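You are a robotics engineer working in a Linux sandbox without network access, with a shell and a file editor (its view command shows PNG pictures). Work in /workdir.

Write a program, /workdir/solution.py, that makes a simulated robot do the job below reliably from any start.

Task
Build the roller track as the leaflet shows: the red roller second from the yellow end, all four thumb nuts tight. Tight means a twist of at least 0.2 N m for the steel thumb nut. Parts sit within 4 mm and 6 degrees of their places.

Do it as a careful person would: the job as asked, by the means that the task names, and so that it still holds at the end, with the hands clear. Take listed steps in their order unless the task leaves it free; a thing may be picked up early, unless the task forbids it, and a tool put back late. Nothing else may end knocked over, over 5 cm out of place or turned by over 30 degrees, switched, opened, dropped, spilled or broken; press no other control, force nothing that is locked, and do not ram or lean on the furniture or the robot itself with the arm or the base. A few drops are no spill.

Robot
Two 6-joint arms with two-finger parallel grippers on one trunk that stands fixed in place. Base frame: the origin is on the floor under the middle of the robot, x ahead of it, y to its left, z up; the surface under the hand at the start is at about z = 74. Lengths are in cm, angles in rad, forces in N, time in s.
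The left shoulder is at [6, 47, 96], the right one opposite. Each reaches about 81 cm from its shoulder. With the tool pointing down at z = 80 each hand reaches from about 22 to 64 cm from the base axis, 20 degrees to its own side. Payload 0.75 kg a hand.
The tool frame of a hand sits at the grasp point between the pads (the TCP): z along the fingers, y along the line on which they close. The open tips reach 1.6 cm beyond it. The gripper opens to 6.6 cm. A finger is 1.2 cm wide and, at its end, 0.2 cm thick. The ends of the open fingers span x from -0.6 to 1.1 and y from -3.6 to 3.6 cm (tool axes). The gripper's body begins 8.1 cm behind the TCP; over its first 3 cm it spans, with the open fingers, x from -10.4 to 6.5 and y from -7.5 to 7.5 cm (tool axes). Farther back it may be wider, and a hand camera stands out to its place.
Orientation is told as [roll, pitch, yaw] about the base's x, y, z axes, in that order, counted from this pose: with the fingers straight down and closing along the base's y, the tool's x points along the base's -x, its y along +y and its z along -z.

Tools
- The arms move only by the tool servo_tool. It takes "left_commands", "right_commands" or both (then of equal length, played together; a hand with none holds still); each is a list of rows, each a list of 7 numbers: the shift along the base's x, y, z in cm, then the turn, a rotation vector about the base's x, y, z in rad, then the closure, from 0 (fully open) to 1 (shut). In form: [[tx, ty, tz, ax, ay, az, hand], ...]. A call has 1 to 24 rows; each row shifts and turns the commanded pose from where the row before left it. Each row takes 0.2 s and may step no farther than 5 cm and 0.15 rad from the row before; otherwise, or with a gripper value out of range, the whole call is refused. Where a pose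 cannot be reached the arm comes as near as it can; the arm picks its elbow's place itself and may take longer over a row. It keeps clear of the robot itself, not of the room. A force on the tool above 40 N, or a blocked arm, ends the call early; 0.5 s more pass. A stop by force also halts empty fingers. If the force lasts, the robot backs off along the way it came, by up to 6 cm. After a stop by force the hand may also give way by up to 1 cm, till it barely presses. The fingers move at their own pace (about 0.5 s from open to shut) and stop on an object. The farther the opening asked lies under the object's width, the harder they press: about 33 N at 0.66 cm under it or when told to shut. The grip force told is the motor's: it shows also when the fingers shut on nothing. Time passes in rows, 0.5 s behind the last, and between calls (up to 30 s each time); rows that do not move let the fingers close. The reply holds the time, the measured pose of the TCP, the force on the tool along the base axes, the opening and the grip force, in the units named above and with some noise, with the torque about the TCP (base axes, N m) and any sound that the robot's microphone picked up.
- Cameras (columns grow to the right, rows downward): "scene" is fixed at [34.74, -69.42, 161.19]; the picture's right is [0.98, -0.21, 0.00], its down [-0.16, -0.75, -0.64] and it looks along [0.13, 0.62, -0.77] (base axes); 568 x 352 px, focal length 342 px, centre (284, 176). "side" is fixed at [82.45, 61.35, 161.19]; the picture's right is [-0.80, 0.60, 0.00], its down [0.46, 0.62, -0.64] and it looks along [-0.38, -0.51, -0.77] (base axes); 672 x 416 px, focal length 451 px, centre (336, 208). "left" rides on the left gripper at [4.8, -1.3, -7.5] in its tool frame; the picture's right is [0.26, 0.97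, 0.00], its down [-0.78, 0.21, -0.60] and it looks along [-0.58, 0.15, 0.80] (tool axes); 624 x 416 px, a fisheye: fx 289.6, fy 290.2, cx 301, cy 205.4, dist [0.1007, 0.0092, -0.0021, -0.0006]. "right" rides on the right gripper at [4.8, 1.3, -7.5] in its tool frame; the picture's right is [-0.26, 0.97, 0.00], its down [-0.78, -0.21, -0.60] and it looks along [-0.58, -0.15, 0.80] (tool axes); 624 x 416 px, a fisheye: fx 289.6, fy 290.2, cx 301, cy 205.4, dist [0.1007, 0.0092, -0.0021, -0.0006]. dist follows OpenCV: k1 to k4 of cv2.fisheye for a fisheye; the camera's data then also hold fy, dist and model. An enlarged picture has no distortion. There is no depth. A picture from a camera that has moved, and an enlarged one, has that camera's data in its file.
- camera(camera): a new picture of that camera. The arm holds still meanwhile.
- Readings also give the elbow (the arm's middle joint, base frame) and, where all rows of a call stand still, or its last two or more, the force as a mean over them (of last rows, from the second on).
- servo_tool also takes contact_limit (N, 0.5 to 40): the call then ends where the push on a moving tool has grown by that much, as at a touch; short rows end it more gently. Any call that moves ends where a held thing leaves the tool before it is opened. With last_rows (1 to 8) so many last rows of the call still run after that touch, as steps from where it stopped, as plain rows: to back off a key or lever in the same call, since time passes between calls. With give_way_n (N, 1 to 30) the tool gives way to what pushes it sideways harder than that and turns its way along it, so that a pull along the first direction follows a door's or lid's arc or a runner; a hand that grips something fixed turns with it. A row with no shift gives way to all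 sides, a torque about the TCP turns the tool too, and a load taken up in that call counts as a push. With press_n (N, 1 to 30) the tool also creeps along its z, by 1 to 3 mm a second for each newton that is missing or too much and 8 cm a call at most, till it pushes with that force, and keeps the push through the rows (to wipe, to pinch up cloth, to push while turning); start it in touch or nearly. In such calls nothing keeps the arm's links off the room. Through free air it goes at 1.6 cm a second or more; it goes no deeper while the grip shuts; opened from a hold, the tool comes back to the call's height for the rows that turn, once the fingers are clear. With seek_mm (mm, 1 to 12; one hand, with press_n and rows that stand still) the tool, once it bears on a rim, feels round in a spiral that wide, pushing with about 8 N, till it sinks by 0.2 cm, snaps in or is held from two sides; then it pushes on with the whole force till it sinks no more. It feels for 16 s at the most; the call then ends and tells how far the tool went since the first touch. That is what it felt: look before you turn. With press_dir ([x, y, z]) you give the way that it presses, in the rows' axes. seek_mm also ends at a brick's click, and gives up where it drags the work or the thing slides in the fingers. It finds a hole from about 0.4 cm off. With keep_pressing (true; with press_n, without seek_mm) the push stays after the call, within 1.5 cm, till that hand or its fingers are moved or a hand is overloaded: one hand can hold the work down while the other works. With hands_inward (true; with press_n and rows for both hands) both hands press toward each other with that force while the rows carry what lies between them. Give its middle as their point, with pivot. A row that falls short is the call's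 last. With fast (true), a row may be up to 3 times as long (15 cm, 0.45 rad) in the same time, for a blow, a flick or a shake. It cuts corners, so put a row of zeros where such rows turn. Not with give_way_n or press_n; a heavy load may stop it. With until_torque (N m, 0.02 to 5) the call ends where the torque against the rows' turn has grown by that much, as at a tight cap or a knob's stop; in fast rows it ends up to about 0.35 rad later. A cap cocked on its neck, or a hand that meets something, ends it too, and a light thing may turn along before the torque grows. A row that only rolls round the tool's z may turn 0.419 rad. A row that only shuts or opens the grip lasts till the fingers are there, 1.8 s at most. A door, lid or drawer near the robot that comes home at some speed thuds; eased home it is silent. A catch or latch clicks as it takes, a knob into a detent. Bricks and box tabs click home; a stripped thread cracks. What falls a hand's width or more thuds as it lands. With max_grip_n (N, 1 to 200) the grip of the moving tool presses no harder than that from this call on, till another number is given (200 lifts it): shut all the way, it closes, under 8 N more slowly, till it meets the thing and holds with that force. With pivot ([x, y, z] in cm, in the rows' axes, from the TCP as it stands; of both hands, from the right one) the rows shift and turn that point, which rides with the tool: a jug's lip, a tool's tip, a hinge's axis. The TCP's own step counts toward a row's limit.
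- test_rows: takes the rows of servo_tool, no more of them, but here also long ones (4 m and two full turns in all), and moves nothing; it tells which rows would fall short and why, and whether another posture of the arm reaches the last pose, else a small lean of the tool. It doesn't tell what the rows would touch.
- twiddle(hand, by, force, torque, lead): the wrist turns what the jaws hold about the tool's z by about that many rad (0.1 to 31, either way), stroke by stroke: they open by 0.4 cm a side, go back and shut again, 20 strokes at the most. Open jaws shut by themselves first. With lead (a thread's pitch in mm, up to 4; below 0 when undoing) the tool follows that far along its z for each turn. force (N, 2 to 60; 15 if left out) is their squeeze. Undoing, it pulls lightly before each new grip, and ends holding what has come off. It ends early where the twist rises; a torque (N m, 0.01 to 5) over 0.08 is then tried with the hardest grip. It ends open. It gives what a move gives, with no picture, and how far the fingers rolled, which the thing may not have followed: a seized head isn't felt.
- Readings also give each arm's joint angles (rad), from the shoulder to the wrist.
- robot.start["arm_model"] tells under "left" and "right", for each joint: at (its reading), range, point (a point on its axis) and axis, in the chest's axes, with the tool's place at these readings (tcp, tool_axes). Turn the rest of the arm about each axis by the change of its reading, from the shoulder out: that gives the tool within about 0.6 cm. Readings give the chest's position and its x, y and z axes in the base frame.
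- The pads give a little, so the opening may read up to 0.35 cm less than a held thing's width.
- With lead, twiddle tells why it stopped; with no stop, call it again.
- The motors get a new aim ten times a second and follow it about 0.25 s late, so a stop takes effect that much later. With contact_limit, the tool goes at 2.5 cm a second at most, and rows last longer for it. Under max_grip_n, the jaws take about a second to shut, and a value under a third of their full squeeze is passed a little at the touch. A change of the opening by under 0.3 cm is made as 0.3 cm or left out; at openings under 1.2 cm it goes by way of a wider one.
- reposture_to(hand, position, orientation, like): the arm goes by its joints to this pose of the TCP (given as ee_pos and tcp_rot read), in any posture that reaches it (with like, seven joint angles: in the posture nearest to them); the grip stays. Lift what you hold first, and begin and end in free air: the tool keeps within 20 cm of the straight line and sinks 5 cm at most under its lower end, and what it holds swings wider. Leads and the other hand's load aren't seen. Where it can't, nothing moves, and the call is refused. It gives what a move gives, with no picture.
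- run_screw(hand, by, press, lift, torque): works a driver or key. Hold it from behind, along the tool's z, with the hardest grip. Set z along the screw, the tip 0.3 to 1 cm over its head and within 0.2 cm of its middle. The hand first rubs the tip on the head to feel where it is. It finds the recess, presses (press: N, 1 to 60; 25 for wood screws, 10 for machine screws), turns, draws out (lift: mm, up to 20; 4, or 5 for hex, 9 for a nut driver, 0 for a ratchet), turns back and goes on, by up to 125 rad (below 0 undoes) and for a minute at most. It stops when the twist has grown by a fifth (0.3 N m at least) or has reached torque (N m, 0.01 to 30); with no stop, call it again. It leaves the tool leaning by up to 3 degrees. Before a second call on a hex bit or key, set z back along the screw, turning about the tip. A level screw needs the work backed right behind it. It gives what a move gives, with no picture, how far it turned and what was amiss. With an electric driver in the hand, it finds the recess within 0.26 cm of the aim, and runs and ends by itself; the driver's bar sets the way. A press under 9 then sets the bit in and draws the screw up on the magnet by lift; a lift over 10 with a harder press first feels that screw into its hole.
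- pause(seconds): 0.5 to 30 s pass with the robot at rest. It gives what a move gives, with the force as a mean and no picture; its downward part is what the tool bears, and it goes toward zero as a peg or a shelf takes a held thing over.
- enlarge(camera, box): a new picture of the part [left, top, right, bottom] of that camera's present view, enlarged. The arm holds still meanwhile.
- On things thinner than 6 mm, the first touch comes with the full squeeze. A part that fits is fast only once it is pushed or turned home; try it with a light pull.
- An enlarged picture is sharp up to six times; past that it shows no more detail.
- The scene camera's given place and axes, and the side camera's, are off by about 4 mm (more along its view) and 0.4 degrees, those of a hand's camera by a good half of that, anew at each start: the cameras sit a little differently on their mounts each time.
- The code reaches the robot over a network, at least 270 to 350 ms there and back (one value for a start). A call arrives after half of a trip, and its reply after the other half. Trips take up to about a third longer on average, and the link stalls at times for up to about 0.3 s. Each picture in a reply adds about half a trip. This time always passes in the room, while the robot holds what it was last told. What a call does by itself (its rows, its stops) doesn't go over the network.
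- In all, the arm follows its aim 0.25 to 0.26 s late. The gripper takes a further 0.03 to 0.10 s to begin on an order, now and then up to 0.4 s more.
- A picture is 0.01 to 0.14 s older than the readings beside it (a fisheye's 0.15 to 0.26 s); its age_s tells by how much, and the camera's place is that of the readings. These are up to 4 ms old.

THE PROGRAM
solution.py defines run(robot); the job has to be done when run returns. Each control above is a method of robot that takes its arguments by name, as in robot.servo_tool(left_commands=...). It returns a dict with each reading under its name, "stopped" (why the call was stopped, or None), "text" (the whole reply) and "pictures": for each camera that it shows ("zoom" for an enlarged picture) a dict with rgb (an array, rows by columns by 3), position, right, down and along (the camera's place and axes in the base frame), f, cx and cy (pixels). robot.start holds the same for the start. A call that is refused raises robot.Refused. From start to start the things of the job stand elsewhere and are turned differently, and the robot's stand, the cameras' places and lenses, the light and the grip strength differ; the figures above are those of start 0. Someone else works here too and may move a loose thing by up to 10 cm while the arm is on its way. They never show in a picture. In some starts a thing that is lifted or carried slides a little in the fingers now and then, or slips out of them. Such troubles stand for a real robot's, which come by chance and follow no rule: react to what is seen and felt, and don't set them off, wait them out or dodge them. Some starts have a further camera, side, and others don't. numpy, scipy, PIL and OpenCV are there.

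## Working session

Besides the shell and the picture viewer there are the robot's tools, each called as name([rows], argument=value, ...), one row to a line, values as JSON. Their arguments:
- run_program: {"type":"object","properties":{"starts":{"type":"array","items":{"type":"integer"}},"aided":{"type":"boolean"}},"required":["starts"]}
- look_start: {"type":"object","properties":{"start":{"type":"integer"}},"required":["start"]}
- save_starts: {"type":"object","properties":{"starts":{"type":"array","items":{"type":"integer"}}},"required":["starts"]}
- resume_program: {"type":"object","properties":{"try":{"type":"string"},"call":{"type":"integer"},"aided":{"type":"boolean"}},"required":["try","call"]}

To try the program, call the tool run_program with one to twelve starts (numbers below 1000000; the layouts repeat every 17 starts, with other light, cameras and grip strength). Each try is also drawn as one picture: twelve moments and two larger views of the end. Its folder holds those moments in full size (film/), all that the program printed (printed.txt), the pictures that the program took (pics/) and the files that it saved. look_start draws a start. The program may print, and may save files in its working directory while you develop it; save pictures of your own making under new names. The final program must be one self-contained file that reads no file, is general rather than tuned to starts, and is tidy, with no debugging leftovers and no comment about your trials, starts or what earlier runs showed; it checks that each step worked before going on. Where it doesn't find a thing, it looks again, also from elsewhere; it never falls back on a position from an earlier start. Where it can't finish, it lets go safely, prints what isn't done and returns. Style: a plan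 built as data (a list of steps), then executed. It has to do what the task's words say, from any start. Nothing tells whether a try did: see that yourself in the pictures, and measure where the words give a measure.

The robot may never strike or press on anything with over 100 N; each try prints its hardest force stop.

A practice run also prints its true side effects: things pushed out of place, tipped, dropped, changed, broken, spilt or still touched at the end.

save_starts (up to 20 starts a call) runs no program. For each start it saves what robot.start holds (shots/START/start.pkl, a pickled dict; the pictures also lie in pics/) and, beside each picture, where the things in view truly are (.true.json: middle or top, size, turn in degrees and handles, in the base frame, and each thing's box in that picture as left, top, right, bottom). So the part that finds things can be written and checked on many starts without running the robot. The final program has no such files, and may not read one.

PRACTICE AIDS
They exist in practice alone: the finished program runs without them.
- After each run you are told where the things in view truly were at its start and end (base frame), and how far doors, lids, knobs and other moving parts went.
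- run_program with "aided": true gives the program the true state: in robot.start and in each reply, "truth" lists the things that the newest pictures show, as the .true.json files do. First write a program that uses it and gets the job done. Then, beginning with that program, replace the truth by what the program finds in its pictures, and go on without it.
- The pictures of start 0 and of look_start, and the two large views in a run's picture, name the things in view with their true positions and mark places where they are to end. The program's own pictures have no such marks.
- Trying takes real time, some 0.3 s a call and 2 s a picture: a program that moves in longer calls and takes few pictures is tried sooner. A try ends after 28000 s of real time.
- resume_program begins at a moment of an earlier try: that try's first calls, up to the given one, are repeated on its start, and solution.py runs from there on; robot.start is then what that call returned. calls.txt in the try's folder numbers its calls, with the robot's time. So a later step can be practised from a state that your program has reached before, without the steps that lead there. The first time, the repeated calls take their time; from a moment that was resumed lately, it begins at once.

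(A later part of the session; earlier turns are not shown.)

```bash
cd /workdir/dev; cat src/d_arm.py src/e_bench.py
```

```text
# ---------------------------------------------------------------- arms

SHOULDER = {hand: np.array([6.0, 47.0 * SIDE[hand], 96.0]) for hand in HANDS}
UPPER_ARM, FOREARM, HAND_LENGTH = np.array([5.955, 0, 30.0]), 30.0, 19.97
JOINT_LOW = np.array([-1.7, -1.7, 0.48, -1.5, 0.35, -2.9])
JOINT_HIGH = np.array([1.7, 1.18, 3.0, 1.5, 2.15, 2.9])
# How far the command of each joint must lead before friction lets the joint follow.
SLACK = np.array([0.002, 0.014, 0.006, 0.003, 0.004, 0.003])
DOWN = np.diag([-1.0, 1.0, -1.0])


class Trouble(Exception):
    """A step did not work out."""


def forward(hand, joints):
    """The tool's pose at these joint angles."""
    spin, placed = -SIDE[hand] * Z, pose(SHOULDER[hand])
    links = (0 * Z, UPPER_ARM, FOREARM * Z, 0 * Z, 0 * Z, HAND_LENGTH * Z)
    for axis, angle, link in zip((spin, Y, Y, spin, Y, spin), joints, links):
        turn = rotation(axis * angle)
        placed = placed @ pose(turn @ link, turn)
    return placed


def backward(hand, tool):
    """The joint angles, elbow up, for a pose of the tool; out of reach, those of the stretched arm."""
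    wrist = tool[:3, 3] - HAND_LENGTH * tool[:3, 2] - SHOULDER[hand]
    upper, far = np.linalg.norm(UPPER_ARM), np.linalg.norm(wrist)
    waist, slope = np.arctan2(wrist[1], wrist[0]), np.arccos(wrist[2] / far)
    shoulder = slope - np.arccos(min(1, (upper ** 2 + far ** 2 - FOREARM ** 2) / (2 * upper * far)))
    forearm = slope + np.arccos(min(1, (FOREARM ** 2 + far ** 2 - upper ** 2) / (2 * FOREARM * far)))
    shoulder -= np.arctan2(UPPER_ARM[0], UPPER_ARM[2])
    rest = (rotation(waist * Z) @ rotation(forearm * Y)).T @ tool[:3, :3]
    spin = -SIDE[hand]
    return np.array([spin * waist, shoulder, forearm - shoulder, spin * np.arctan2(rest[1, 2], rest[0, 2]),
                     np.arccos(np.clip(rest[2, 2], -1, 1)), spin * np.arctan2(rest[2, 1], -rest[2, 0])])


def within_reach(hand, tool):
    """The pose, drawn in toward the shoulder if the arm would be stretched."""
    wrist = tool[:3, 3] - HAND_LENGTH * tool[:3, 2] - SHOULDER[hand]
    excess = np.linalg.norm(wrist[:2]) - np.sqrt(59.7 ** 2 - wrist[2] ** 2)
    return shifted(tool, -max(excess, 0) * unit(wrist * (1, 1, 0)))


def leaned(hand, tool):
    """The pose, with the hand leaning back toward the shoulder as far as the arm's length asks."""
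    axis = np.cross(unit((tool[:3, 3] - SHOULDER[hand]) * (1, 1, 0)), Z)
    for lean in np.arange(0, 0.9, 0.03):
        result = pose(tool[:3, 3], rotation(axis * lean) @ tool[:3, :3])
        if np.linalg.norm(result[:3, 3] - HAND_LENGTH * result[:3, 2] - SHOULDER[hand]) < 58.5:
            break
    return within_reach(hand, result)


def upright_tool(position, yaw=0.0, pitch=0.0):
    return pose(position, rotation(yaw * Z) @ rotation(pitch * Y) @ DOWN)


def read_tool(reply, hand):
    return pose(reply[hand + "_ee_pos"], Rotation.from_euler("xyz", reply[hand + "_tcp_rot"]).as_matrix() @ DOWN)


def eased(count):
    """The shares of a way after each row, for a move of about so many rows that begins and ends gently."""
    lengths = np.ones(int(np.ceil(count))) if count < 1.3 else np.r_[0.4, np.ones(int(np.ceil(count - 0.7))), 0.35]
    return np.cumsum(lengths) / max(lengths.sum(), 1)


class Calibration:
    """A Kalman filter over the frame's place and each arm's errors: joint zeros, stand and camera mount."""

    ARM = {"left": slice(0, 18), "right": slice(18, 36)}
    FRAME = slice(36, 39)

    def __init__(self, start):
        self.nominal_mount = {hand: inverse(read_tool(start, hand)) @ Picture(start["pictures"][hand]).camera
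                              for hand in HANDS}
        self.state = np.zeros(39)
        sizes = np.r_[0.04, 0.008, 0.008, 0.07, 0.04, 0.06, [0.25] * 3, [0.003] * 3, [0.2] * 3, [0.004] * 3]
        self.covariance = np.diag(np.r_[sizes, sizes, 1, 1, 0.03] ** 2)
        for hand in HANDS:
            # The errors of the joints turn the hand, but leave its fingertips within some millimetres.
            joints = backward(hand, read_tool(start, hand))
            self.correct(self.slopes(lambda: self.tool(hand, joints))[:3], np.zeros(3), np.eye(3) / 0.9 ** 2)

    def stand(self, hand):
        shoulder = pose(SHOULDER[hand])
        return shoulder @ from_twist(self.state[self.ARM[hand]][6:12]) @ inverse(shoulder)

    def tool(self, hand, joints):
        """Where the tool truly is when the joints read so."""
        return self.stand(hand) @ forward(hand, joints + self.state[self.ARM[hand]][:6])

    def joints(self, hand, tool):
        return backward(hand, inverse(self.stand(hand)) @ tool) - self.state[self.ARM[hand]][:6]

    def mount(self, hand):
        return self.nominal_mount[hand] @ from_twist(self.state[self.ARM[hand]][12:])

    def camera(self, hand, joints):
        return self.tool(hand, joints) @ self.mount(hand)

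    def frame(self):
        return flat(*self.state[self.FRAME])

    def put_frame(self, placed, shift, turn):
        self.state[self.FRAME] = *placed[:2, 3], heading(placed)
        self.covariance[self.FRAME] = self.covariance[:, self.FRAME] = 0
        self.loosen_frame(shift, turn)

    def loosen_frame(self, shift, turn):
        self.covariance[self.FRAME, self.FRAME] += np.diag([shift, shift, turn]) ** 2

    def slopes(self, locate):
        """How a pose that follows from the state moves with it, in the pose's own axes."""
        back, result = inverse(locate()), np.zeros((6, len(self.state)))
        for index in range(len(self.state)):
            self.state[index] += 1e-5
            change = back @ locate()
            self.state[index] -= 1e-5
            result[:, index] = np.r_[change[:3, 3], change[2, 1], change[0, 2], change[1, 0]] / 1e-5
        return result

    def looseness(self, locate):
        slopes = self.slopes(locate)
        return slopes @ self.covariance @ slopes.T

    def correct(self, slopes, surprise, information):
        shared = self.covariance @ slopes.T
        gain = shared @ information @ np.linalg.inv(np.eye(len(surprise)) + slopes @ shared @ information)
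        self.state += gain @ surprise
        self.covariance -= gain @ shared.T
        self.covariance = (self.covariance + self.covariance.T) / 2

    def observe(self, locate, fit):
        """Takes in a fit of the body whose pose in the camera's axes `locate` predicts."""
        unmodelled = spread(0.035, 0.002, inverse(fit.placed))
        information = fit.information @ np.linalg.inv(np.eye(6) + unmodelled @ fit.information)
        state, covariance = self.state.copy(), self.covariance.copy()
        for _ in range(3):
            slopes = self.slopes(locate)
            surprise = to_twist(inverse(locate()) @ fit.placed) + slopes @ (self.state - state)
            self.state, self.covariance = state.copy(), covariance.copy()
            self.correct(slopes, surprise, information)


class Arm:
    """One arm: its readings, its commanded joint angles, and how far these lead the readings against friction."""

    def __init__(self, rig, hand):
        self.rig, self.hand = rig, hand
        self.command, self.lead = self.joints, np.zeros(6)
        self.closure = 0.0

    @property
    def joints(self):
        return backward(self.hand, read_tool(self.rig.reply, self.hand))

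    @property
    def tool(self):
        return self.rig.calibration.tool(self.hand, self.joints)

    @property
    def opening(self):
        return self.rig.reply[self.hand + "_grip_width"]

    def line(self, start, goal, step):
        """Joint angles, row by row, along a straight line."""
        length, turn = np.linalg.norm(np.reshape(to_twist(inverse(start) @ goal), (2, 3)), axis=1)
        return [self.rig.calibration.joints(self.hand, between(start, goal, share))
                for share in eased(max(length / step, turn / 0.1))]

    def swing(self, start, goal, step):
        """Joint angles, row by row, along an arc round the shoulder; what the hand holds stays level."""
        ends = [self.rig.calibration.joints(self.hand, tool) for tool in (start, goal)]
        turn = goal[:3, :3] @ start[:3, :3].T
        yaw = np.arctan2(turn[1, 0] - turn[0, 1], turn[0, 0] + turn[1, 1])
        by_joints = -SIDE[self.hand] * (ends[1] - ends[0]) @ (1, 0, 0, 0, 0, -1)
        yaw = by_joints + wrapped(yaw - by_joints)
        tilt = rotation_vector(rotation(-yaw * Z) @ turn)
        first, last = (np.array([np.hypot(x, y), np.arctan2(y, x), z])
                       for x, y, z in (start[:3, 3] - SHOULDER[self.hand], goal[:3, 3] - SHOULDER[self.hand]))
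        length = np.linalg.norm((last - first) * (1, max(first[0], last[0]), 1))
        path = []
        for share in eased(max(length / step, np.linalg.norm(tilt + yaw * Z) / 0.135)):
            radius, bearing, height = first + share * (last - first)
            tool = pose(SHOULDER[self.hand] + (radius * np.cos(bearing), radius * np.sin(bearing), height),
                        rotation(share * yaw * Z) @ rotation(share * tilt) @ start[:3, :3])
            path.append(self.rig.calibration.joints(self.hand, within_reach(self.hand, tool)))
        return path

    def route(self, goal, height, step=4.0):
        """Joint angles that lead up to a safe height, across, and down to a pose."""
        start = self.tool
        up, over = (within_reach(self.hand, shifted(tool, max(height - tool[2, 3], 0) * Z)) for tool in (start, goal))
        return self.line(start, up, 2.5) + self.swing(up, over, step) + self.line(over, goal, 2.5)

    def commands(self, path):
        """The joint angles with their leads, from the present ones on, that bring the arm along a path."""
        result, before, lead = [self.joints + self.lead], self.joints, np.clip(self.lead, -SLACK, SLACK)
        for joints in path:
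            moves = np.abs(joints - before) > (0.0003, 0.0006, 0.001, 0.0012, 0.0015, 0.0015)
            lead = np.where(moves, np.sign(joints - before) * SLACK, lead)
            before = np.where(moves, joints, before)
            result.append(before + lead)
        return result

    def rows(self, commands):
        poses, rows = [forward(self.hand, self.command + joints - commands[0]) for joints in commands], []
        for before, after in zip(poses, poses[1:]):
            row = np.r_[after[:3, 3] - before[:3, 3], rotation_vector(after[:3, :3] @ before[:3, :3].T)]
            parts = int(max(np.linalg.norm(row[:3]) / 4.9, np.linalg.norm(row[3:]) / 0.148)) + 1
            rows += [[*(row / parts).tolist(), self.closure]] * parts
        return rows

    def still(self, count=1):
        return [[0.0] * 6 + [self.closure]] * count

    def follow(self, path, touching=False):
        self.rig.play({self: self.commands(path)}, touching)

    def move(self, goal, step=2.0, touching=False):
        self.follow(self.line(self.tool, goal, step), touching)

    def settle(self, goal, tolerance, lever=4.0, tries=4):
        """Moves on until the fingertips, and what lies a lever's length from them, are level with a pose."""
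        for _ in range(tries):
            tool = self.tool
            turn = rotation_vector(tool[:3, :3] @ goal[:3, :3].T)
            if np.linalg.norm(np.r_[(tool - goal)[:3, 3] * (1, 1, 0.5), lever * turn * (0.3, 0.3, 1)]) < tolerance:
                break
            self.move(goal)

    def order_opening(self, opening):
        """The fingers go to this opening with the next move."""
        self.closure = float(np.clip(1 - opening / FULL_OPENING, 0, 1))

    def open_to(self, opening):
        self.order_opening(opening)
        self.rig.play({self: [self.joints + self.lead]}, touching=True)

    def fix_command(self):
        """Commands the present pose afresh, so that it is known exactly. The hand must be in free air."""
        tool = forward(self.hand, self.command)
        self.rig.call("reposture_to", hand=self.hand, position=tool[:3, 3].tolist(),
                      orientation=Rotation.from_matrix(tool[:3, :3] @ DOWN).as_euler("xyz").tolist(),
                      like=list(self.rig.reply[self.hand + "_joint angles"]))

    def roll(self, angle, step=0.4, **stop):
        """Sets the fingers as ordered, then turns the wrist alone to an angle that grows clockwise."""
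        turn = angle + SIDE[self.hand] * self.command[5]
        count = int(abs(turn) / step) + 1
        row = [0.0, 0.0, 0.0, *(forward(self.hand, self.command)[:3, 2] * turn / count).tolist(), self.closure]
        stopped = self.rig.call("servo_tool", **{self.hand + "_commands": self.still() + [row] * count}, **stop)["stopped"]
        self.command[5], self.lead[5] = -SIDE[self.hand] * angle, 0
        if stopped:
            self.command, self.lead = self.joints, np.zeros(6)
        return stopped

    def look(self):
        """A picture of the hand's camera, with its true place."""
        picture = Picture(self.rig.call("camera", camera=self.hand)["pictures"][self.hand])
        picture.mask_fingers(self.rig.calibration.mount(self.hand), self.opening, 0.03)
        picture.hand, picture.joints, picture.fits = self.hand, self.joints, []
        return picture


class Rig:
    """The robot with both arms."""

    def __init__(self, robot):
        self.robot, self.reply = robot, robot.start
        self.calibration = Calibration(robot.start)
        self.arms = {hand: Arm(self, hand) for hand in HANDS}

    def call(self, tool, **arguments):
        try:
            reply = getattr(self.robot, tool)(**arguments)
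        except self.robot.Refused as refusal:
            raise Trouble(f"a call was refused: {refusal}") from refusal
        if "left_ee_pos" in reply:
            self.reply = reply
        return reply

    def play(self, commands, touching=False):
        """Plays commanded joint angles on one arm or both. In touch, what the arm lags is kept as its strain."""
        rows = {arm: arm.rows(joints) for arm, joints in commands.items()}
        count = max(1, *map(len, rows.values()))
        rows = {arm.hand + "_commands": own + arm.still(count - len(own)) for arm, own in rows.items()}
        for first in range(0, count, 24):
            stopped = self.call("servo_tool", **{key: own[first:first + 24] for key, own in rows.items()})["stopped"]
            if stopped:
                for arm in commands:
                    arm.command, arm.lead = arm.joints, np.zeros(6)
                raise Trouble(f"a move was stopped: {stopped}")
        for arm, joints in commands.items():
            arm.command, arm.lead = arm.command + joints[-1] - joints[0], joints[-1] - arm.joints
            if not touching:
                arm.lead = np.clip(arm.lead, -SLACK, SLACK)


# ---------------------------------------------------------------- the table and what lies on it

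CELL, CORNER, GRID = 0.25, np.array([14.0, -72.0]), (260, 576)
CELL_PLACES = np.stack(np.meshgrid(*[np.arange(count) * CELL for count in GRID], indexing="ij"), axis=-1) + CORNER


@dataclass(eq=False)
class Part:
    kind: Kind
    seat: np.ndarray            # its place in the frame's axes
    placed: np.ndarray = None   # where it lies, once it has been found
    held: np.ndarray = None     # its pose in the tool's axes, while it is in a hand
    mounted: bool = False


def cell_values(grid, points):
    cells = np.clip(np.round((points[..., :2] - CORNER) / CELL).astype(int), 0, np.subtract(GRID, 1))
    return grid[cells[..., 0], cells[..., 1]]


def footprint(placed, length, width):
    corners = np.array([(1, 1, 0), (1, -1, 0), (-1, -1, 0), (-1, 1, 0)]) * (length / 2, width / 2, 0)
    return carry(placed, corners)[:, :2]


def paint(grid, corners, value):
    cells = np.round((corners - CORNER)[:, ::-1] / CELL * 16).astype(np.int32)
    cv2.fillConvexPoly(grid, cv2.convexHull(cells), value, shift=4)


def distances(taken):
    return cv2.distanceTransform((taken == 0).astype(np.uint8), cv2.DIST_L2, 5) * CELL


def grown(mask, margin):
    return distances(mask) <= margin


def hand_points(opening):
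    """Points on the underside of the fingers and of the gripper's body, in the tool's axes."""
    rise, along, out = (axis.ravel() for axis in np.meshgrid(np.linspace(0, 6.5, 14), np.linspace(-1, 1, 5), (0, 1)))
    finger = np.stack([0.28 + along * (0.6 + 0.28 * rise), opening / 2 + out * (0.2 + 0.37 * rise), FINGERTIP - rise], 1)
    body = np.stack(np.meshgrid(np.arange(-10.5, 7, 0.7), np.arange(-7.7, 8, 0.7), -7.3), axis=-1).reshape(-1, 3)
    return np.concatenate([finger, finger * (1, -1, 1), body])


@dataclass
class Hold:
    """A way to carry a part: the tool's poses where it takes the part and where it leaves it."""
    cost: float
    hand: str
    take: np.ndarray
    leave: np.ndarray


class Bench:
    """What is known of the table: its extent, what stands fixed on it, the frame and the parts."""

    def __init__(self, calibration):
        self.calibration = calibration
        self.parts = [Part(kind, seat) for kind, seats in LEAFLET.items() for seat in seats]
        self.table = np.zeros(GRID, np.uint8)
        self.ground = np.full(GRID, TABLE, np.float32)
        self.lane = np.zeros(GRID, np.uint8)
        self.way = None

    def lying(self, but=None):
        return [part for part in self.parts if part is not but and part.held is None and part.placed is not None]

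    def map_ground(self, bare, dark):
        """Notes what is neither bare table, nor the frame, nor a part: the roller rests and the leaflet."""
        movable, near = np.zeros(GRID, np.uint8), np.zeros(GRID, np.uint8)
        paint(movable, footprint(self.calibration.frame(), 2 * FRAME_LENGTH, 2 * FRAME_OUTER), 1)
        for part in self.lying():
            on_rest = part.kind.round_about == 0 and not part.mounted and np.mean(cell_values(
                dark, carry(part.placed, np.array([(x, y, 0) for x in (-3, 0, 3) for y in (-2.3, 2.3)])))) > 0.4
            paint(near if on_rest else movable, footprint(self.place_of(part), *part.kind.size[:2]), 1)
        rests = cv2.morphologyEx(((dark | near) & ~grown(movable, 0.3)).astype(np.uint8), cv2.MORPH_OPEN, np.ones((13, 13)))
        taken = (~bare & ~grown(movable, 2.5) | grown(rests, 0.2)).astype(np.uint8)
        taken = cv2.morphologyEx(taken, cv2.MORPH_OPEN, np.ones((5, 5))) > 0
        leaning = np.where(grown(rests, 4) | grown(movable, 4), 0, 1.7 * (CELL_PLACES[..., 0] - 64))
        self.ground = (TABLE + (taken | (self.table == 0)) * np.maximum(leaning, 0.7)).astype(np.float32)

    def place_of(self, part):
        return self.calibration.frame() @ part.seat if part.mounted else part.placed

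    def heights(self, without=None):
        """How high things stand on each cell."""
        frame, grid = self.calibration.frame(), np.full(GRID, TABLE, np.float32)
        blocks = [(TABLE + WALL_TOP, footprint(frame @ pose(side * STUD_Y * Y), 34, 2.3)) for side in (-1, 1)]
        blocks += [(TABLE + PIN_TOP, footprint(frame @ pose((x, y, 0)), 1, 1))
                   for x in (-BAR_X, BAR_X) for y in (-PIN_Y, PIN_Y)]
        blocks += [(TABLE + BAR_TOP, footprint(frame @ pose(x * X), 2.4, 15)) for x in (-BAR_X, BAR_X)]
        blocks += [(TABLE + STUD_TOP, footprint(frame @ pose((x, y, 0)), 0.9, 0.9))
                   for x in (-STUD_X, STUD_X) for y in (-STUD_Y, STUD_Y)]
        for part in self.lying(without):
            placed, (length, width, height) = self.place_of(part), part.kind.size
            tiers = ((0.1, 0.95, 0.85), (0.35, 0.65, 0.85), (0.5, 0.3, 0.85), (0.12, 0.25, 1)) \
                if part.kind.round_about == 0 else ((0.5, 1, 1),)
            blocks += [(placed[2, 3] + up * height, footprint(placed, long * length, wide * width))
                       for up, wide, long in tiers]
        for height, corners in sorted(blocks, key=lambda block: block[0]):
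            paint(grid, corners, height)
        return np.maximum(grid, self.ground * self.table)

    def tool_cost(self, hand, tool, heights, points):
        """How awkward a pose is for an arm; infinite if it, or the way down to it, is out of reach."""
        joints = np.array([self.calibration.joints(hand, shifted(tool, rise * Z)) for rise in (0, 4)])
        if np.any(joints < JOINT_LOW) or np.any(joints > JOINT_HIGH):
            return np.inf
        points = carry(tool, points)
        overlap = max(0.0, np.max(cell_values(heights, points) - points[:, 2]))
        return 2 * max(0.0, 0.75 - joints[:, 2].min()) + 0.05 * joints[0, 5] ** 2 + 3 * overlap

    def best_tool(self, hand, kind, placed, grip, heights, points):
        """The least awkward pose of the tool, with its cost, that has this grip on a part that lies so."""
        tools = [(placed @ spin @ grip, lean) for spin, lean in kind.spins()]
        return min(((self.tool_cost(hand, tool, heights, points) + 4 * lean ** 2, tool) for tool, lean in tools),
                   key=lambda option: option[0])

    def hold(self, hand, part, start, target, mounting=False):
        """The best way for a hand to carry a part from one place to another; None if there is none."""
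        kind, best, heights = part.kind, None, self.heights(part)
        points = hand_points(kind.size[1] + 1.2), hand_points(kind.size[1] + 0.4)
        steps = 0 if mounting and kind is NUT else 3 if mounting else 5
        for tilt in sorted(np.arange(-steps, steps + 1) * 0.12, key=abs):
            cost, tools = 6 * tilt ** 2, []
            for placed, finger_points in zip((start, target), points):
                if cost < (best.cost if best else 8):
                    extra, tool = self.best_tool(hand, kind, kind.upright(placed), kind.grip(tilt), heights, finger_points)
                    cost, tools = cost + extra, tools + [tool]
            if cost < (best.cost if best else 8):
                best = Hold(cost, hand, *tools)
        return best

    def best_hold(self, part, start, target, mounting=False):
        holds = [self.hold(hand, part, start, target, mounting) for hand in HANDS]
        return min(filter(None, holds), key=lambda hold: hold.cost, default=None)

    def in_lane(self, part, placed):
        points = carry(placed, np.linspace(-0.5, 0.5, 20)[:, None] * (part.kind.size[0] - part.kind.size[1]) * X)
        return cell_values(distances(self.lane), points).min() < part.kind.size[1] / 2 + 1.0

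    def spots(self, part, hands, reach, off_lane):
        """Free places for a part, the best first, that lie within the reach of these hands."""
        length, width, height = part.kind.size
        room = distances(np.maximum(self.heights(part), self.ground) > TABLE + 0.1)
        lane_room = distances(self.lane) if off_lane else np.full(GRID, 99.0)
        x, y, yaw = (axis.ravel() for axis in np.meshgrid(np.arange(24, 60, 1.5), np.arange(-60, 61, 1.5),
                                                          np.arange(12 if length > width else 1) * np.pi / 12))
        middles = np.stack([x, y], axis=1)
        along = np.linspace(-0.5, 0.5, int(length))[:, None] * (length - width)
        points = middles[:, None] + along * np.stack([np.cos(yaw), np.sin(yaw)], axis=1)[:, None]
        gaps = cell_values(room, points) - width / 2
        pinched = np.abs(along[:, 0]) < part.kind.offset + 2.5
        spans = np.array([np.linalg.norm(middles - SHOULDER[hand][:2], axis=1) for hand in hands])
        usable = (gaps.min(axis=1) > 1.0) & (gaps[:, pinched].min(axis=1) > 1.6) & (spans.max(axis=0) < reach) \
            & (spans.min(axis=0) > 24) & (cell_values(lane_room, points).min(axis=1) > width / 2 + 1.6)
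        cost = 0.02 * np.linalg.norm(middles - part.placed[:2, 3], axis=1) + 0.3 * np.maximum(spans.max(axis=0) - 54, 0) \
            - 0.5 * np.minimum(gaps.min(axis=1), 2.5) - 0.5 * np.minimum(gaps[:, pinched].min(axis=1), 3.5)
        order = [index for index in np.argsort(np.where(usable, cost, np.inf))[:40] if usable[index]]
        return [flat(x[index], y[index], yaw[index], TABLE + height / 2) for index in order[:6] + order[6::6]]

    def plan_drag(self):
        """Finds where upright hands reach all four studs, and a way there that passes the roller rests."""
        start = self.calibration.frame()
        fixed = ((self.ground > TABLE) & (distances(self.table == 0) > 1.5) | ~grown(self.table, 3)).astype(np.uint8)
        room, overhang = distances(fixed), distances(self.table)
        corners = np.c_[footprint(np.eye(4), 2 * FRAME_LENGTH, 2 * FRAME_OUTER), np.zeros(4)]
        rim = np.linspace(corners, np.roll(corners, 1, axis=0), 40).reshape(-1, 3)
        needed = min(0.9, cell_values(room, carry(start, rim)).min() - 0.2)
        square = np.pi / 2 * np.sign(heading(start))
        options = []
        for x, y, yaw in itertools.product(np.arange(31, 43, 0.5), np.arange(-8, 9), np.linspace(-0.18, 0.18, 7)):
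            place = flat(x, y, square + yaw)
            studs = carry(place, corners * (STUD_X / FRAME_LENGTH, STUD_Y / FRAME_OUTER, 0))[:, None, :2]
            span = np.linalg.norm(studs - [SHOULDER[hand][:2] for hand in HANDS], axis=2).min(axis=1).max()
            gap = cell_values(room, carry(place, rim)).min()
            if gap > needed:
                options.append((max(span - 55, 0) ** 2 + 0.05 * (y - 0.5) ** 2 + 40 * yaw ** 2 - min(gap, 4) / 2
                                + 3 * cell_values(overhang, carry(place, corners * 1.1)).max(), place))
        for _, place in sorted(options, key=lambda option: option[0]):
            for share in (0, 0.4, 0.7, 1):
                via = shifted(start, share * (place[0, 3] - start[0, 3]) * X)
                way = [between(*ends, part) for ends in ((start, via), (via, place)) for part in np.linspace(0, 1, 12)]
                if min(cell_values(room, carry(placed, rim)).min() for placed in way) > min(needed, 0.8):
                    self.lane[:] = 0
                    for placed in way:
                        paint(self.lane, carry(placed, corners)[:, :2], 1)
                    self.way = [start, via, place] if share else [start, place]
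                    return
        raise Trouble("there is no room to draw the frame nearer")

    def target(self, part):
        """Where a part belongs once the frame has been drawn nearer."""
        return (self.way[-1] if self.lane.any() else self.calibration.frame()) @ part.seat

    def ready_cost(self, part, placed):
        """How awkward it is to mount a part straight from a place; infinite if it lies in the frame's way."""
        hold = None if self.in_lane(part, placed) else self.best_hold(part, placed, self.target(part), mounting=True)
        return hold.cost if hold else np.inf

    def next_spot(self, part):
        """Where to lay a part that is not ready: a place to mount it from, or else one where both hands reach."""
        mounter = self.best_hold(part, self.target(part), self.target(part), mounting=True)
        if mounter is None:
            raise Trouble(f"the place of the {part.kind.name} is out of reach")

        def taking_cost(placed):
            hold = self.hold(mounter.hand, part, placed, placed)
            return hold.cost if hold else np.inf

        options, now = [], taking_cost(part.placed)
        for hands, reach, off_lane in ((("left",), 57, True), (("right",), 57, True), (HANDS, 58, True),
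                                       (HANDS, 58, False), (HANDS, 66, False)):
            for spot in self.spots(part, hands, reach, off_lane):
                first = self.best_hold(part, part.placed, spot)
                if first:
                    relay = taking_cost(spot)
                    onward = min(self.ready_cost(part, spot), 2.0 + relay if relay < now - 1.0 else np.inf)
                    options.append((first.cost + onward, spot))
        return min(options, key=lambda option: option[0], default=(np.inf, None))
```

```bash
cd /workdir/dev; cat src/e_overview.py src/f_watch.py
```

```text
# ---------------------------------------------------------------- finding things

# Blueness and greenness: of the table under white light, and of each colour counted from the table's.
TABLE_TONE = np.array([-0.3, 0.06])
TONES = {"table": (0, 0), "grey": (0.29, -0.05), "red": (-0.53, -0.42), "yellow": (-0.66, 0.31), "blue": (0.92, -0.12)}


def box(length, width, x=0.0, y=0.0):
    return lambda along, across: (np.abs(along - x) < length / 2) & (np.abs(np.abs(across) - y) < width / 2)


def band(length, width, inner, outer):
    """The strip round a bar with round ends, between two distances from it."""
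    def inside(along, across):
        gap = np.hypot(np.maximum(np.abs(along) - (length - width) / 2, 0), across) - width / 2
        return (gap > inner) & (gap < outer)
    return inside


def match_template(layers, span, yaws, stride=1):
    """For each cell, the best sum over the layers of their mean under their pattern, and the yaw that gives it."""
    offsets = np.arange(-int(span / CELL / stride), int(span / CELL / stride) + 1) * CELL * stride
    x, y = np.meshgrid(offsets, offsets, indexing="ij")
    scores = []
    for yaw in yaws:
        axes = x * np.cos(yaw) + y * np.sin(yaw), y * np.cos(yaw) - x * np.sin(yaw)
        scores.append(sum(cv2.filter2D(layer[::stride, ::stride], -1, np.float32(inside(*axes) / inside(*axes).sum()),
                                       borderType=cv2.BORDER_CONSTANT) for layer, inside in layers))
    return np.max(scores, axis=0), yaws[np.argmax(scores, axis=0)]


class View:
    """A picture, sorted by colour and laid flat over the table's cells."""

    def __init__(self, picture, camera):
        self.picture, self.camera, self.layouts = picture, camera, {}
        red, green, blue = np.moveaxis(np.log(picture.rgb + 4), -1, 0)
        tones, table = np.stack([blue - red, green - (red + blue) / 2], axis=-1), TABLE_TONE
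        rows, columns, weights = self.layout(TABLE)
        middle = (weights > 0) & (np.abs(CELL_PLACES - (45, 0)) < (18, 52)).all(axis=-1)
        samples = tones[rows[middle], columns[middle]]
        for radius in (0.22, 0.1, 0.06):
            table = np.median(np.r_[[table], samples[np.linalg.norm(samples - table, axis=1) < radius]], axis=0)
        gaps = np.stack([np.linalg.norm((tones - table - tone) * (1, 1.5), axis=-1) for tone in TONES.values()])
        self.masks = {name: (gaps.argmin(axis=0) == index) & (gaps[index] < (0.12 if name == "table" else 0.45))
                      for index, name in enumerate(TONES)}
        bare = np.float32(self.masks["table"] & (picture.blind == 0)) + 1e-4
        brightness = green - cv2.blur(green * bare, (71, 71)) / cv2.blur(bare, (71, 71))
        self.masks["light"] = self.masks["grey"] & (brightness > -0.3)
        self.masks["dark"] = self.masks["grey"] & (brightness < -0.18)

    def layout(self, height):
        """The pixel of each cell at a height, and how well the cell is seen."""
        if height not in self.layouts:
            points = carry(inverse(self.camera), np.dstack([CELL_PLACES, np.full(GRID, height)]))
            pixels = self.picture.project(points)
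            steepness = (self.camera[2, 3] - height) / np.linalg.norm(points, axis=-1)
            columns, rows = np.moveaxis(np.clip(pixels.round(), 0, self.picture.size - 1).astype(np.int16), -1, 0)
            self.layouts = {height: (rows, columns, np.float32(self.picture.shows(pixels) * steepness ** 10))}
        return self.layouts[height]

    def flat(self, colour, height):
        rows, columns, weights = self.layout(height)
        return self.masks[colour][rows, columns] * weights, weights

    def frame_guess(self):
        """The likeliest place of the frame in this one picture, and its score."""
        def evidence(colour, height):
            shown, weights = self.flat(colour, TABLE + height)
            return np.float32(2 * (shown > 0) - 1.0) * (weights > 0.01)

        layers = [(2 * evidence("grey", WALL_TOP), box(2 * FRAME_LENGTH, 2.3, y=STUD_Y)),
                  (evidence("yellow", BAR_TOP), box(2.4, 2 * FRAME_INNER, BAR_X)),
                  (evidence("grey", BAR_TOP), box(2.4, 2 * FRAME_INNER, -BAR_X)),
                  (evidence("table", 0) * 2, box(24, 8))]
        scores, yaws = match_template(layers, 20, np.arange(72) * np.pi / 36, 3)
        best = np.unravel_index(scores.argmax(), scores.shape)
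        return scores[best] / 6, flat(*CELL_PLACES[::3, ::3][best], yaws[best])


class Overview:
    """Several views taken together."""

    def __init__(self, views):
        self.views = views

    def share(self, colour, height):
        """For each cell at a height, the share of the views that show this colour there."""
        shown, weights = np.sum([view.flat(colour, height) for view in self.views], axis=0)
        return shown / (weights + 1e-6)

    def bare(self):
        """The cells where any view shows the table itself, and the whole extent of the table."""
        bare = np.any([view.flat("table", TABLE)[0] > 0.002 for view in self.views], axis=0)
        sure = cv2.morphologyEx(np.uint8(self.share("table", TABLE) > 0.5), cv2.MORPH_OPEN, np.ones((9, 9)))
        count, labels, stats, _ = cv2.connectedComponentsWithStats(sure)
        extent = np.zeros(GRID, np.uint8)
        large = [label for label in range(1, count) if stats[label, cv2.CC_STAT_AREA] * CELL ** 2 > 300]
        if not large:
            raise Trouble("the table is not seen")
        paint(extent, CELL_PLACES[np.isin(labels, large)], 1)
        return bare, extent

    def candidates(self, kind):
        """For each cell, how well a part of this kind with its middle there suits the colours, and its yaw."""
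        length, width, height = kind.size
        if kind.round_about == 0:
            core = self.share(kind.colour, TABLE + 2.4)
            layers = [(core, box(12.6, 2.0)), (-core, band(13.2, 3, 0.4, 1.2))]
        else:
            core, table = (self.share(colour, TABLE + height) for colour in (kind.colour, "table"))
            layers = [(core, band(length, width, -2, -0.2)), (table - 1, band(length, width, 0.5, 1.2))]
        count = 1 if kind is NUT else 2 * round(length) + 12
        return match_template(layers, length / 2 + 1.5, np.arange(count) * np.pi / count)


# ---------------------------------------------------------------- looking

EMPTY_HEIGHT, CARRY_HEIGHT = 86.5, 88.0
FRAME_SEEN = 0.52
# Poses of the left hand (x, y, z, pitch) from which it sees its half of the table; the right hand's are mirrored.
OUTER_VIEWS = ((30, 44, 104, 0.35), (40, 44, 104, 0.1), (52, 44, 102, -0.05))
INNER_VIEWS = ((44, 13, 101, -0.2), (36, 12, 103, 0.05), (30, 12, 104, 0.3))
# Poses from the frame's middle (x, y, z, yaw) that show the errors of the wrist.
FRAME_VIEWS = ((-8, 18, 16, -1.57), (-6, 8, 16, 1.3))


class Watcher:
    """Keeps the calibration and the bench up to date from the pictures of the hand cameras."""

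    def __init__(self, robot):
        self.rig = Rig(robot)
        self.calibration = self.rig.calibration
        self.bench = Bench(self.calibration)
        self.calibrated = False

    def camera(self, picture):
        return self.calibration.camera(picture.hand, picture.joints)

    def obstacles(self, picture, but):
        """The shapes that may hide something, with their poses in the camera's axes."""
        view, hand_view = inverse(self.camera(picture)), inverse(self.calibration.mount(picture.hand))
        return [(part.kind.shape, view @ self.bench.place_of(part)) for part in self.bench.lying(but)] \
            + [(part.kind.shape, hand_view @ part.held) for part in self.bench.parts if part.held is not None]

    def see_frame(self, picture, least=60):
        """Fits the frame, with the bars on it, and corrects the calibration by it.

        Gives the share of its edges that showed, or None if too little of it is in view.
        """
        def locate():
            return inverse(self.camera(picture)) @ self.calibration.frame()

        shape = frame_shape()
        for part in self.bench.parts:
            if part.mounted and part.kind.round_about is None:
                shape.include(part.kind.shape, part.seat)
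        obstacles, guess = self.obstacles(picture, None), locate()
        if len(Outline(picture, shape, guess, obstacles).points) < least:
            return None
        looseness = self.calibration.looseness(locate) + spread(0.06, 0.004, inverse(guess))
        fit = search_shape(picture, shape, guess, looseness, obstacles)
        if fit.count and fit.quality < 0.7:
            fit = max(fit, search_shape(picture, shape, fit.placed, looseness, obstacles), key=lambda each: each.quality)
        report("  frame", picture.hand, "q %.2f n %d" % (fit.quality, fit.count), to_twist(inverse(guess) @ fit.placed) * (10, 10, 10, 1e3, 1e3, 1e3))
        picture.fits.append((shape, fit.placed, obstacles))
        if fit.quality >= FRAME_SEEN and fit.count >= 0.8 * least:
            self.calibration.observe(locate, fit)
        return fit.quality

    def check_frame(self, picture):
        quality = self.see_frame(picture)
        if quality is not None and quality < 0.3:
            raise Trouble("the frame is not where it was")

    def see_part(self, picture, part, guess, least=0.5, shift=0.5, rise=0.12):
        """Where a part lies that is thought to be near a pose; None if it is not seen there."""
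        kind, camera = part.kind, self.camera(picture)
        guess = inverse(camera) @ guess
        looseness = spread((shift, shift, 0.3 if kind.round_about == 0 else rise),
                           (0.008, 0.008, 0.001 if kind is NUT else 0.05))
        obstacles = self.obstacles(picture, part) + [(frame_shape(), inverse(camera) @ self.calibration.frame())]
        fit = search_shape(picture, kind.shape, guess, looseness, obstacles)
        report("  part", kind.name, "q %.2f n %d" % (fit.quality, fit.count), to_twist(inverse(guess) @ fit.placed) * (10, 10, 10, 1e3, 1e3, 1e3))
        picture.fits.append((kind.shape, fit.placed, obstacles))
        return kind.upright(camera @ fit.placed) if fit.quality >= least and fit.count >= 30 else None

    def see_held(self, picture, part):
        """Fits the part in the hand, and notes how it sits there."""
        kind, mount = part.kind, self.calibration.mount(picture.hand)
        guess, fit = inverse(mount) @ part.held, None
        for shifts, turns in (((0.3, 0.1, 0.25), (0.01, 0.06, 0.02)), ((1.0, 0.1, 0.5), (0.02, 0.25, 0.03))):
            if fit is None or fit.quality < 0.65:
                other = search_shape(picture, kind.shape, guess, spread(shifts, turns, inverse(part.held)))
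                fit = other if fit is None or other.quality > fit.quality + 0.1 else fit
        report("  held", kind.name, "q %.2f n %d" % (fit.quality, fit.count), to_twist(mount @ fit.placed @ inverse(part.held)) * (10, 10, 10, 1e3, 1e3, 1e3), (mount @ fit.placed)[:3, 3])
        picture.fits.append((kind.shape, fit.placed, ()))
        if fit.quality < 0.45 or fit.count < 15:
            raise Trouble(f"the {kind.name} is not seen in the hand")
        part.held = mount @ fit.placed

    def park(self, arm):
        rest = upright_tool((30, 44 * SIDE[arm.hand], 102))
        if (arm.tool[1, 3] * SIDE[arm.hand] < 41) or arm.tool[2, 3] < 98 or arm.tool[0, 3] > 35:
            arm.follow(arm.route(rest, EMPTY_HEIGHT, 4.8))

    def look_from(self, arm, tool):
        arm.order_opening(FULL_OPENING)
        arm.follow(arm.route(leaned(arm.hand, tool), 90, 4.8))
        return arm.look()

    def find_frame(self, pictures):
        """Follows the frame in these pictures, or else searches each of them for it."""
        def shown(picture):
            placed = inverse(self.camera(picture)) @ self.calibration.frame()
            return len(Outline(picture, frame_shape(), placed, ()).points)

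        def seen(picture):
            return (self.see_frame(picture, 200) or 0) >= FRAME_SEEN

        first = None
        if self.calibrated:
            self.calibration.loosen_frame(0.2, 0.01)
            first = next(filter(seen, sorted(pictures, key=shown, reverse=True)[:2]), None)
        if first is None:
            guesses = [(*View(picture, self.camera(picture)).frame_guess(), picture) for picture in pictures]
            for score, placed, picture in sorted(guesses, key=lambda guess: -guess[0])[:4]:
                report("  guess", picture.hand, "%.2f" % score, placed[:2, 3], round(np.degrees(heading(placed))))
                self.calibration.put_frame(placed, 1.5, 0.04)
                if seen(picture):
                    first = picture
                    break
            else:
                raise Trouble("the frame is not found")
        for picture in sorted(pictures, key=shown, reverse=True):
            if picture is not first:
                self.see_frame(picture, 200)

    def find_parts(self, overview, kind, free, pictures):
        """Gives each loose part of a kind a place where one is seen; the leftmost goes to the leftmost seat."""
        frame = self.calibration.frame()
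        parts = sorted((part for part in self.bench.parts if part.kind is kind and not part.mounted),
                       key=lambda part: (frame @ part.seat)[1, 3])
        (length, width, height), places = kind.size, []
        scores, yaws = overview.candidates(kind) if parts else (None, None)
        for _ in range(len(parts) + 5):
            if len(places) == len(parts):
                break
            best = np.unravel_index(np.argmax(scores * free), GRID)
            guess = flat(*CELL_PLACES[best], yaws[best], TABLE + (1.9 if kind.round_about == 0 else height / 2))
            clearest = max(pictures, key=lambda picture: self.clearness(picture, kind, guess))
            report("  candidate", kind.name, "%.2f" % scores[best], guess[:2, 3])
            placed = self.see_part(clearest, parts[0], guess) if scores[best] > 0.3 else None
            if placed is None and scores[best] > 0.75:
                placed = guess
            if placed is None:
                paint(scores, footprint(guess, length, width + 1), 0)
            else:
                paint(free, footprint(placed, 1.3 * length + 1, width + 1.6), 0)
                places.append(placed)
        for part, placed in zip(parts, sorted(places, key=lambda placed: placed[1, 3])):
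            part.placed = placed

    def clearness(self, picture, kind, placed):
        in_camera = inverse(self.camera(picture)) @ placed
        rim = carry(in_camera, np.c_[footprint(np.eye(4), *kind.size[:2]), np.zeros(4)])
        shown = picture.shows(picture.project(np.linspace(rim[:2], rim[2:], 9)), 8)
        return shown.mean() ** 2 / np.linalg.norm(in_camera[:3, 3])

    def take_stock(self, pictures):
        overview = Overview([View(picture, self.camera(picture)) for picture in pictures])
        bare, self.bench.table = overview.bare()
        free = self.bench.table.copy()
        paint(free, footprint(self.calibration.frame(), 2 * FRAME_LENGTH + 1.5, 2 * FRAME_OUTER + 1.5), 0)
        for part in self.bench.parts:
            if not part.mounted:
                part.placed = None
        for kind in (RAIL, END_STOP, RED_ROLLER, PLAIN_ROLLER, ENTRY_BLOCK, NUT):
            self.find_parts(overview, kind, free, pictures)
        self.bench.map_ground(bare, overview.share("dark", TABLE + 0.7) > 0.5)

    def survey(self):
        """Looks over the whole table with both hands, and again from other places while anything is missing."""
        pictures = []
        for shift in (0, 5):
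            for hand, arm in self.rig.arms.items():
                self.park(self.rig.arms[OTHER[hand]])
                pictures += [self.look_from(arm, upright_tool((x + shift / 2, (y + shift) * SIDE[hand], z - shift),
                                                              (shift / 10 - 0.26) * SIDE[hand], pitch))
                             for x, y, z, pitch in (OUTER_VIEWS + INNER_VIEWS)[::int(SIDE[hand])]]
            self.find_frame(pictures[-12:])
            if not self.calibrated:
                self.view_frame(FRAME_VIEWS)
                self.calibrated = True
            self.take_stock(pictures)
            missing = [part.kind.name for part in self.bench.parts if part.placed is None]
            if not missing:
                return
        raise Trouble("not found: " + ", ".join(missing))

    def view_frame(self, views):
        pictures = []
        for hand, arm in reversed(self.rig.arms.items()):
            self.park(self.rig.arms[OTHER[hand]])
            for x, y, z, yaw in views:
                place = self.calibration.frame()[:3, 3] + (x, y * SIDE[hand], z)
                pictures.append(self.look_from(arm, upright_tool(place, yaw * SIDE[hand])))
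                self.see_frame(pictures[-1])
        return pictures
```

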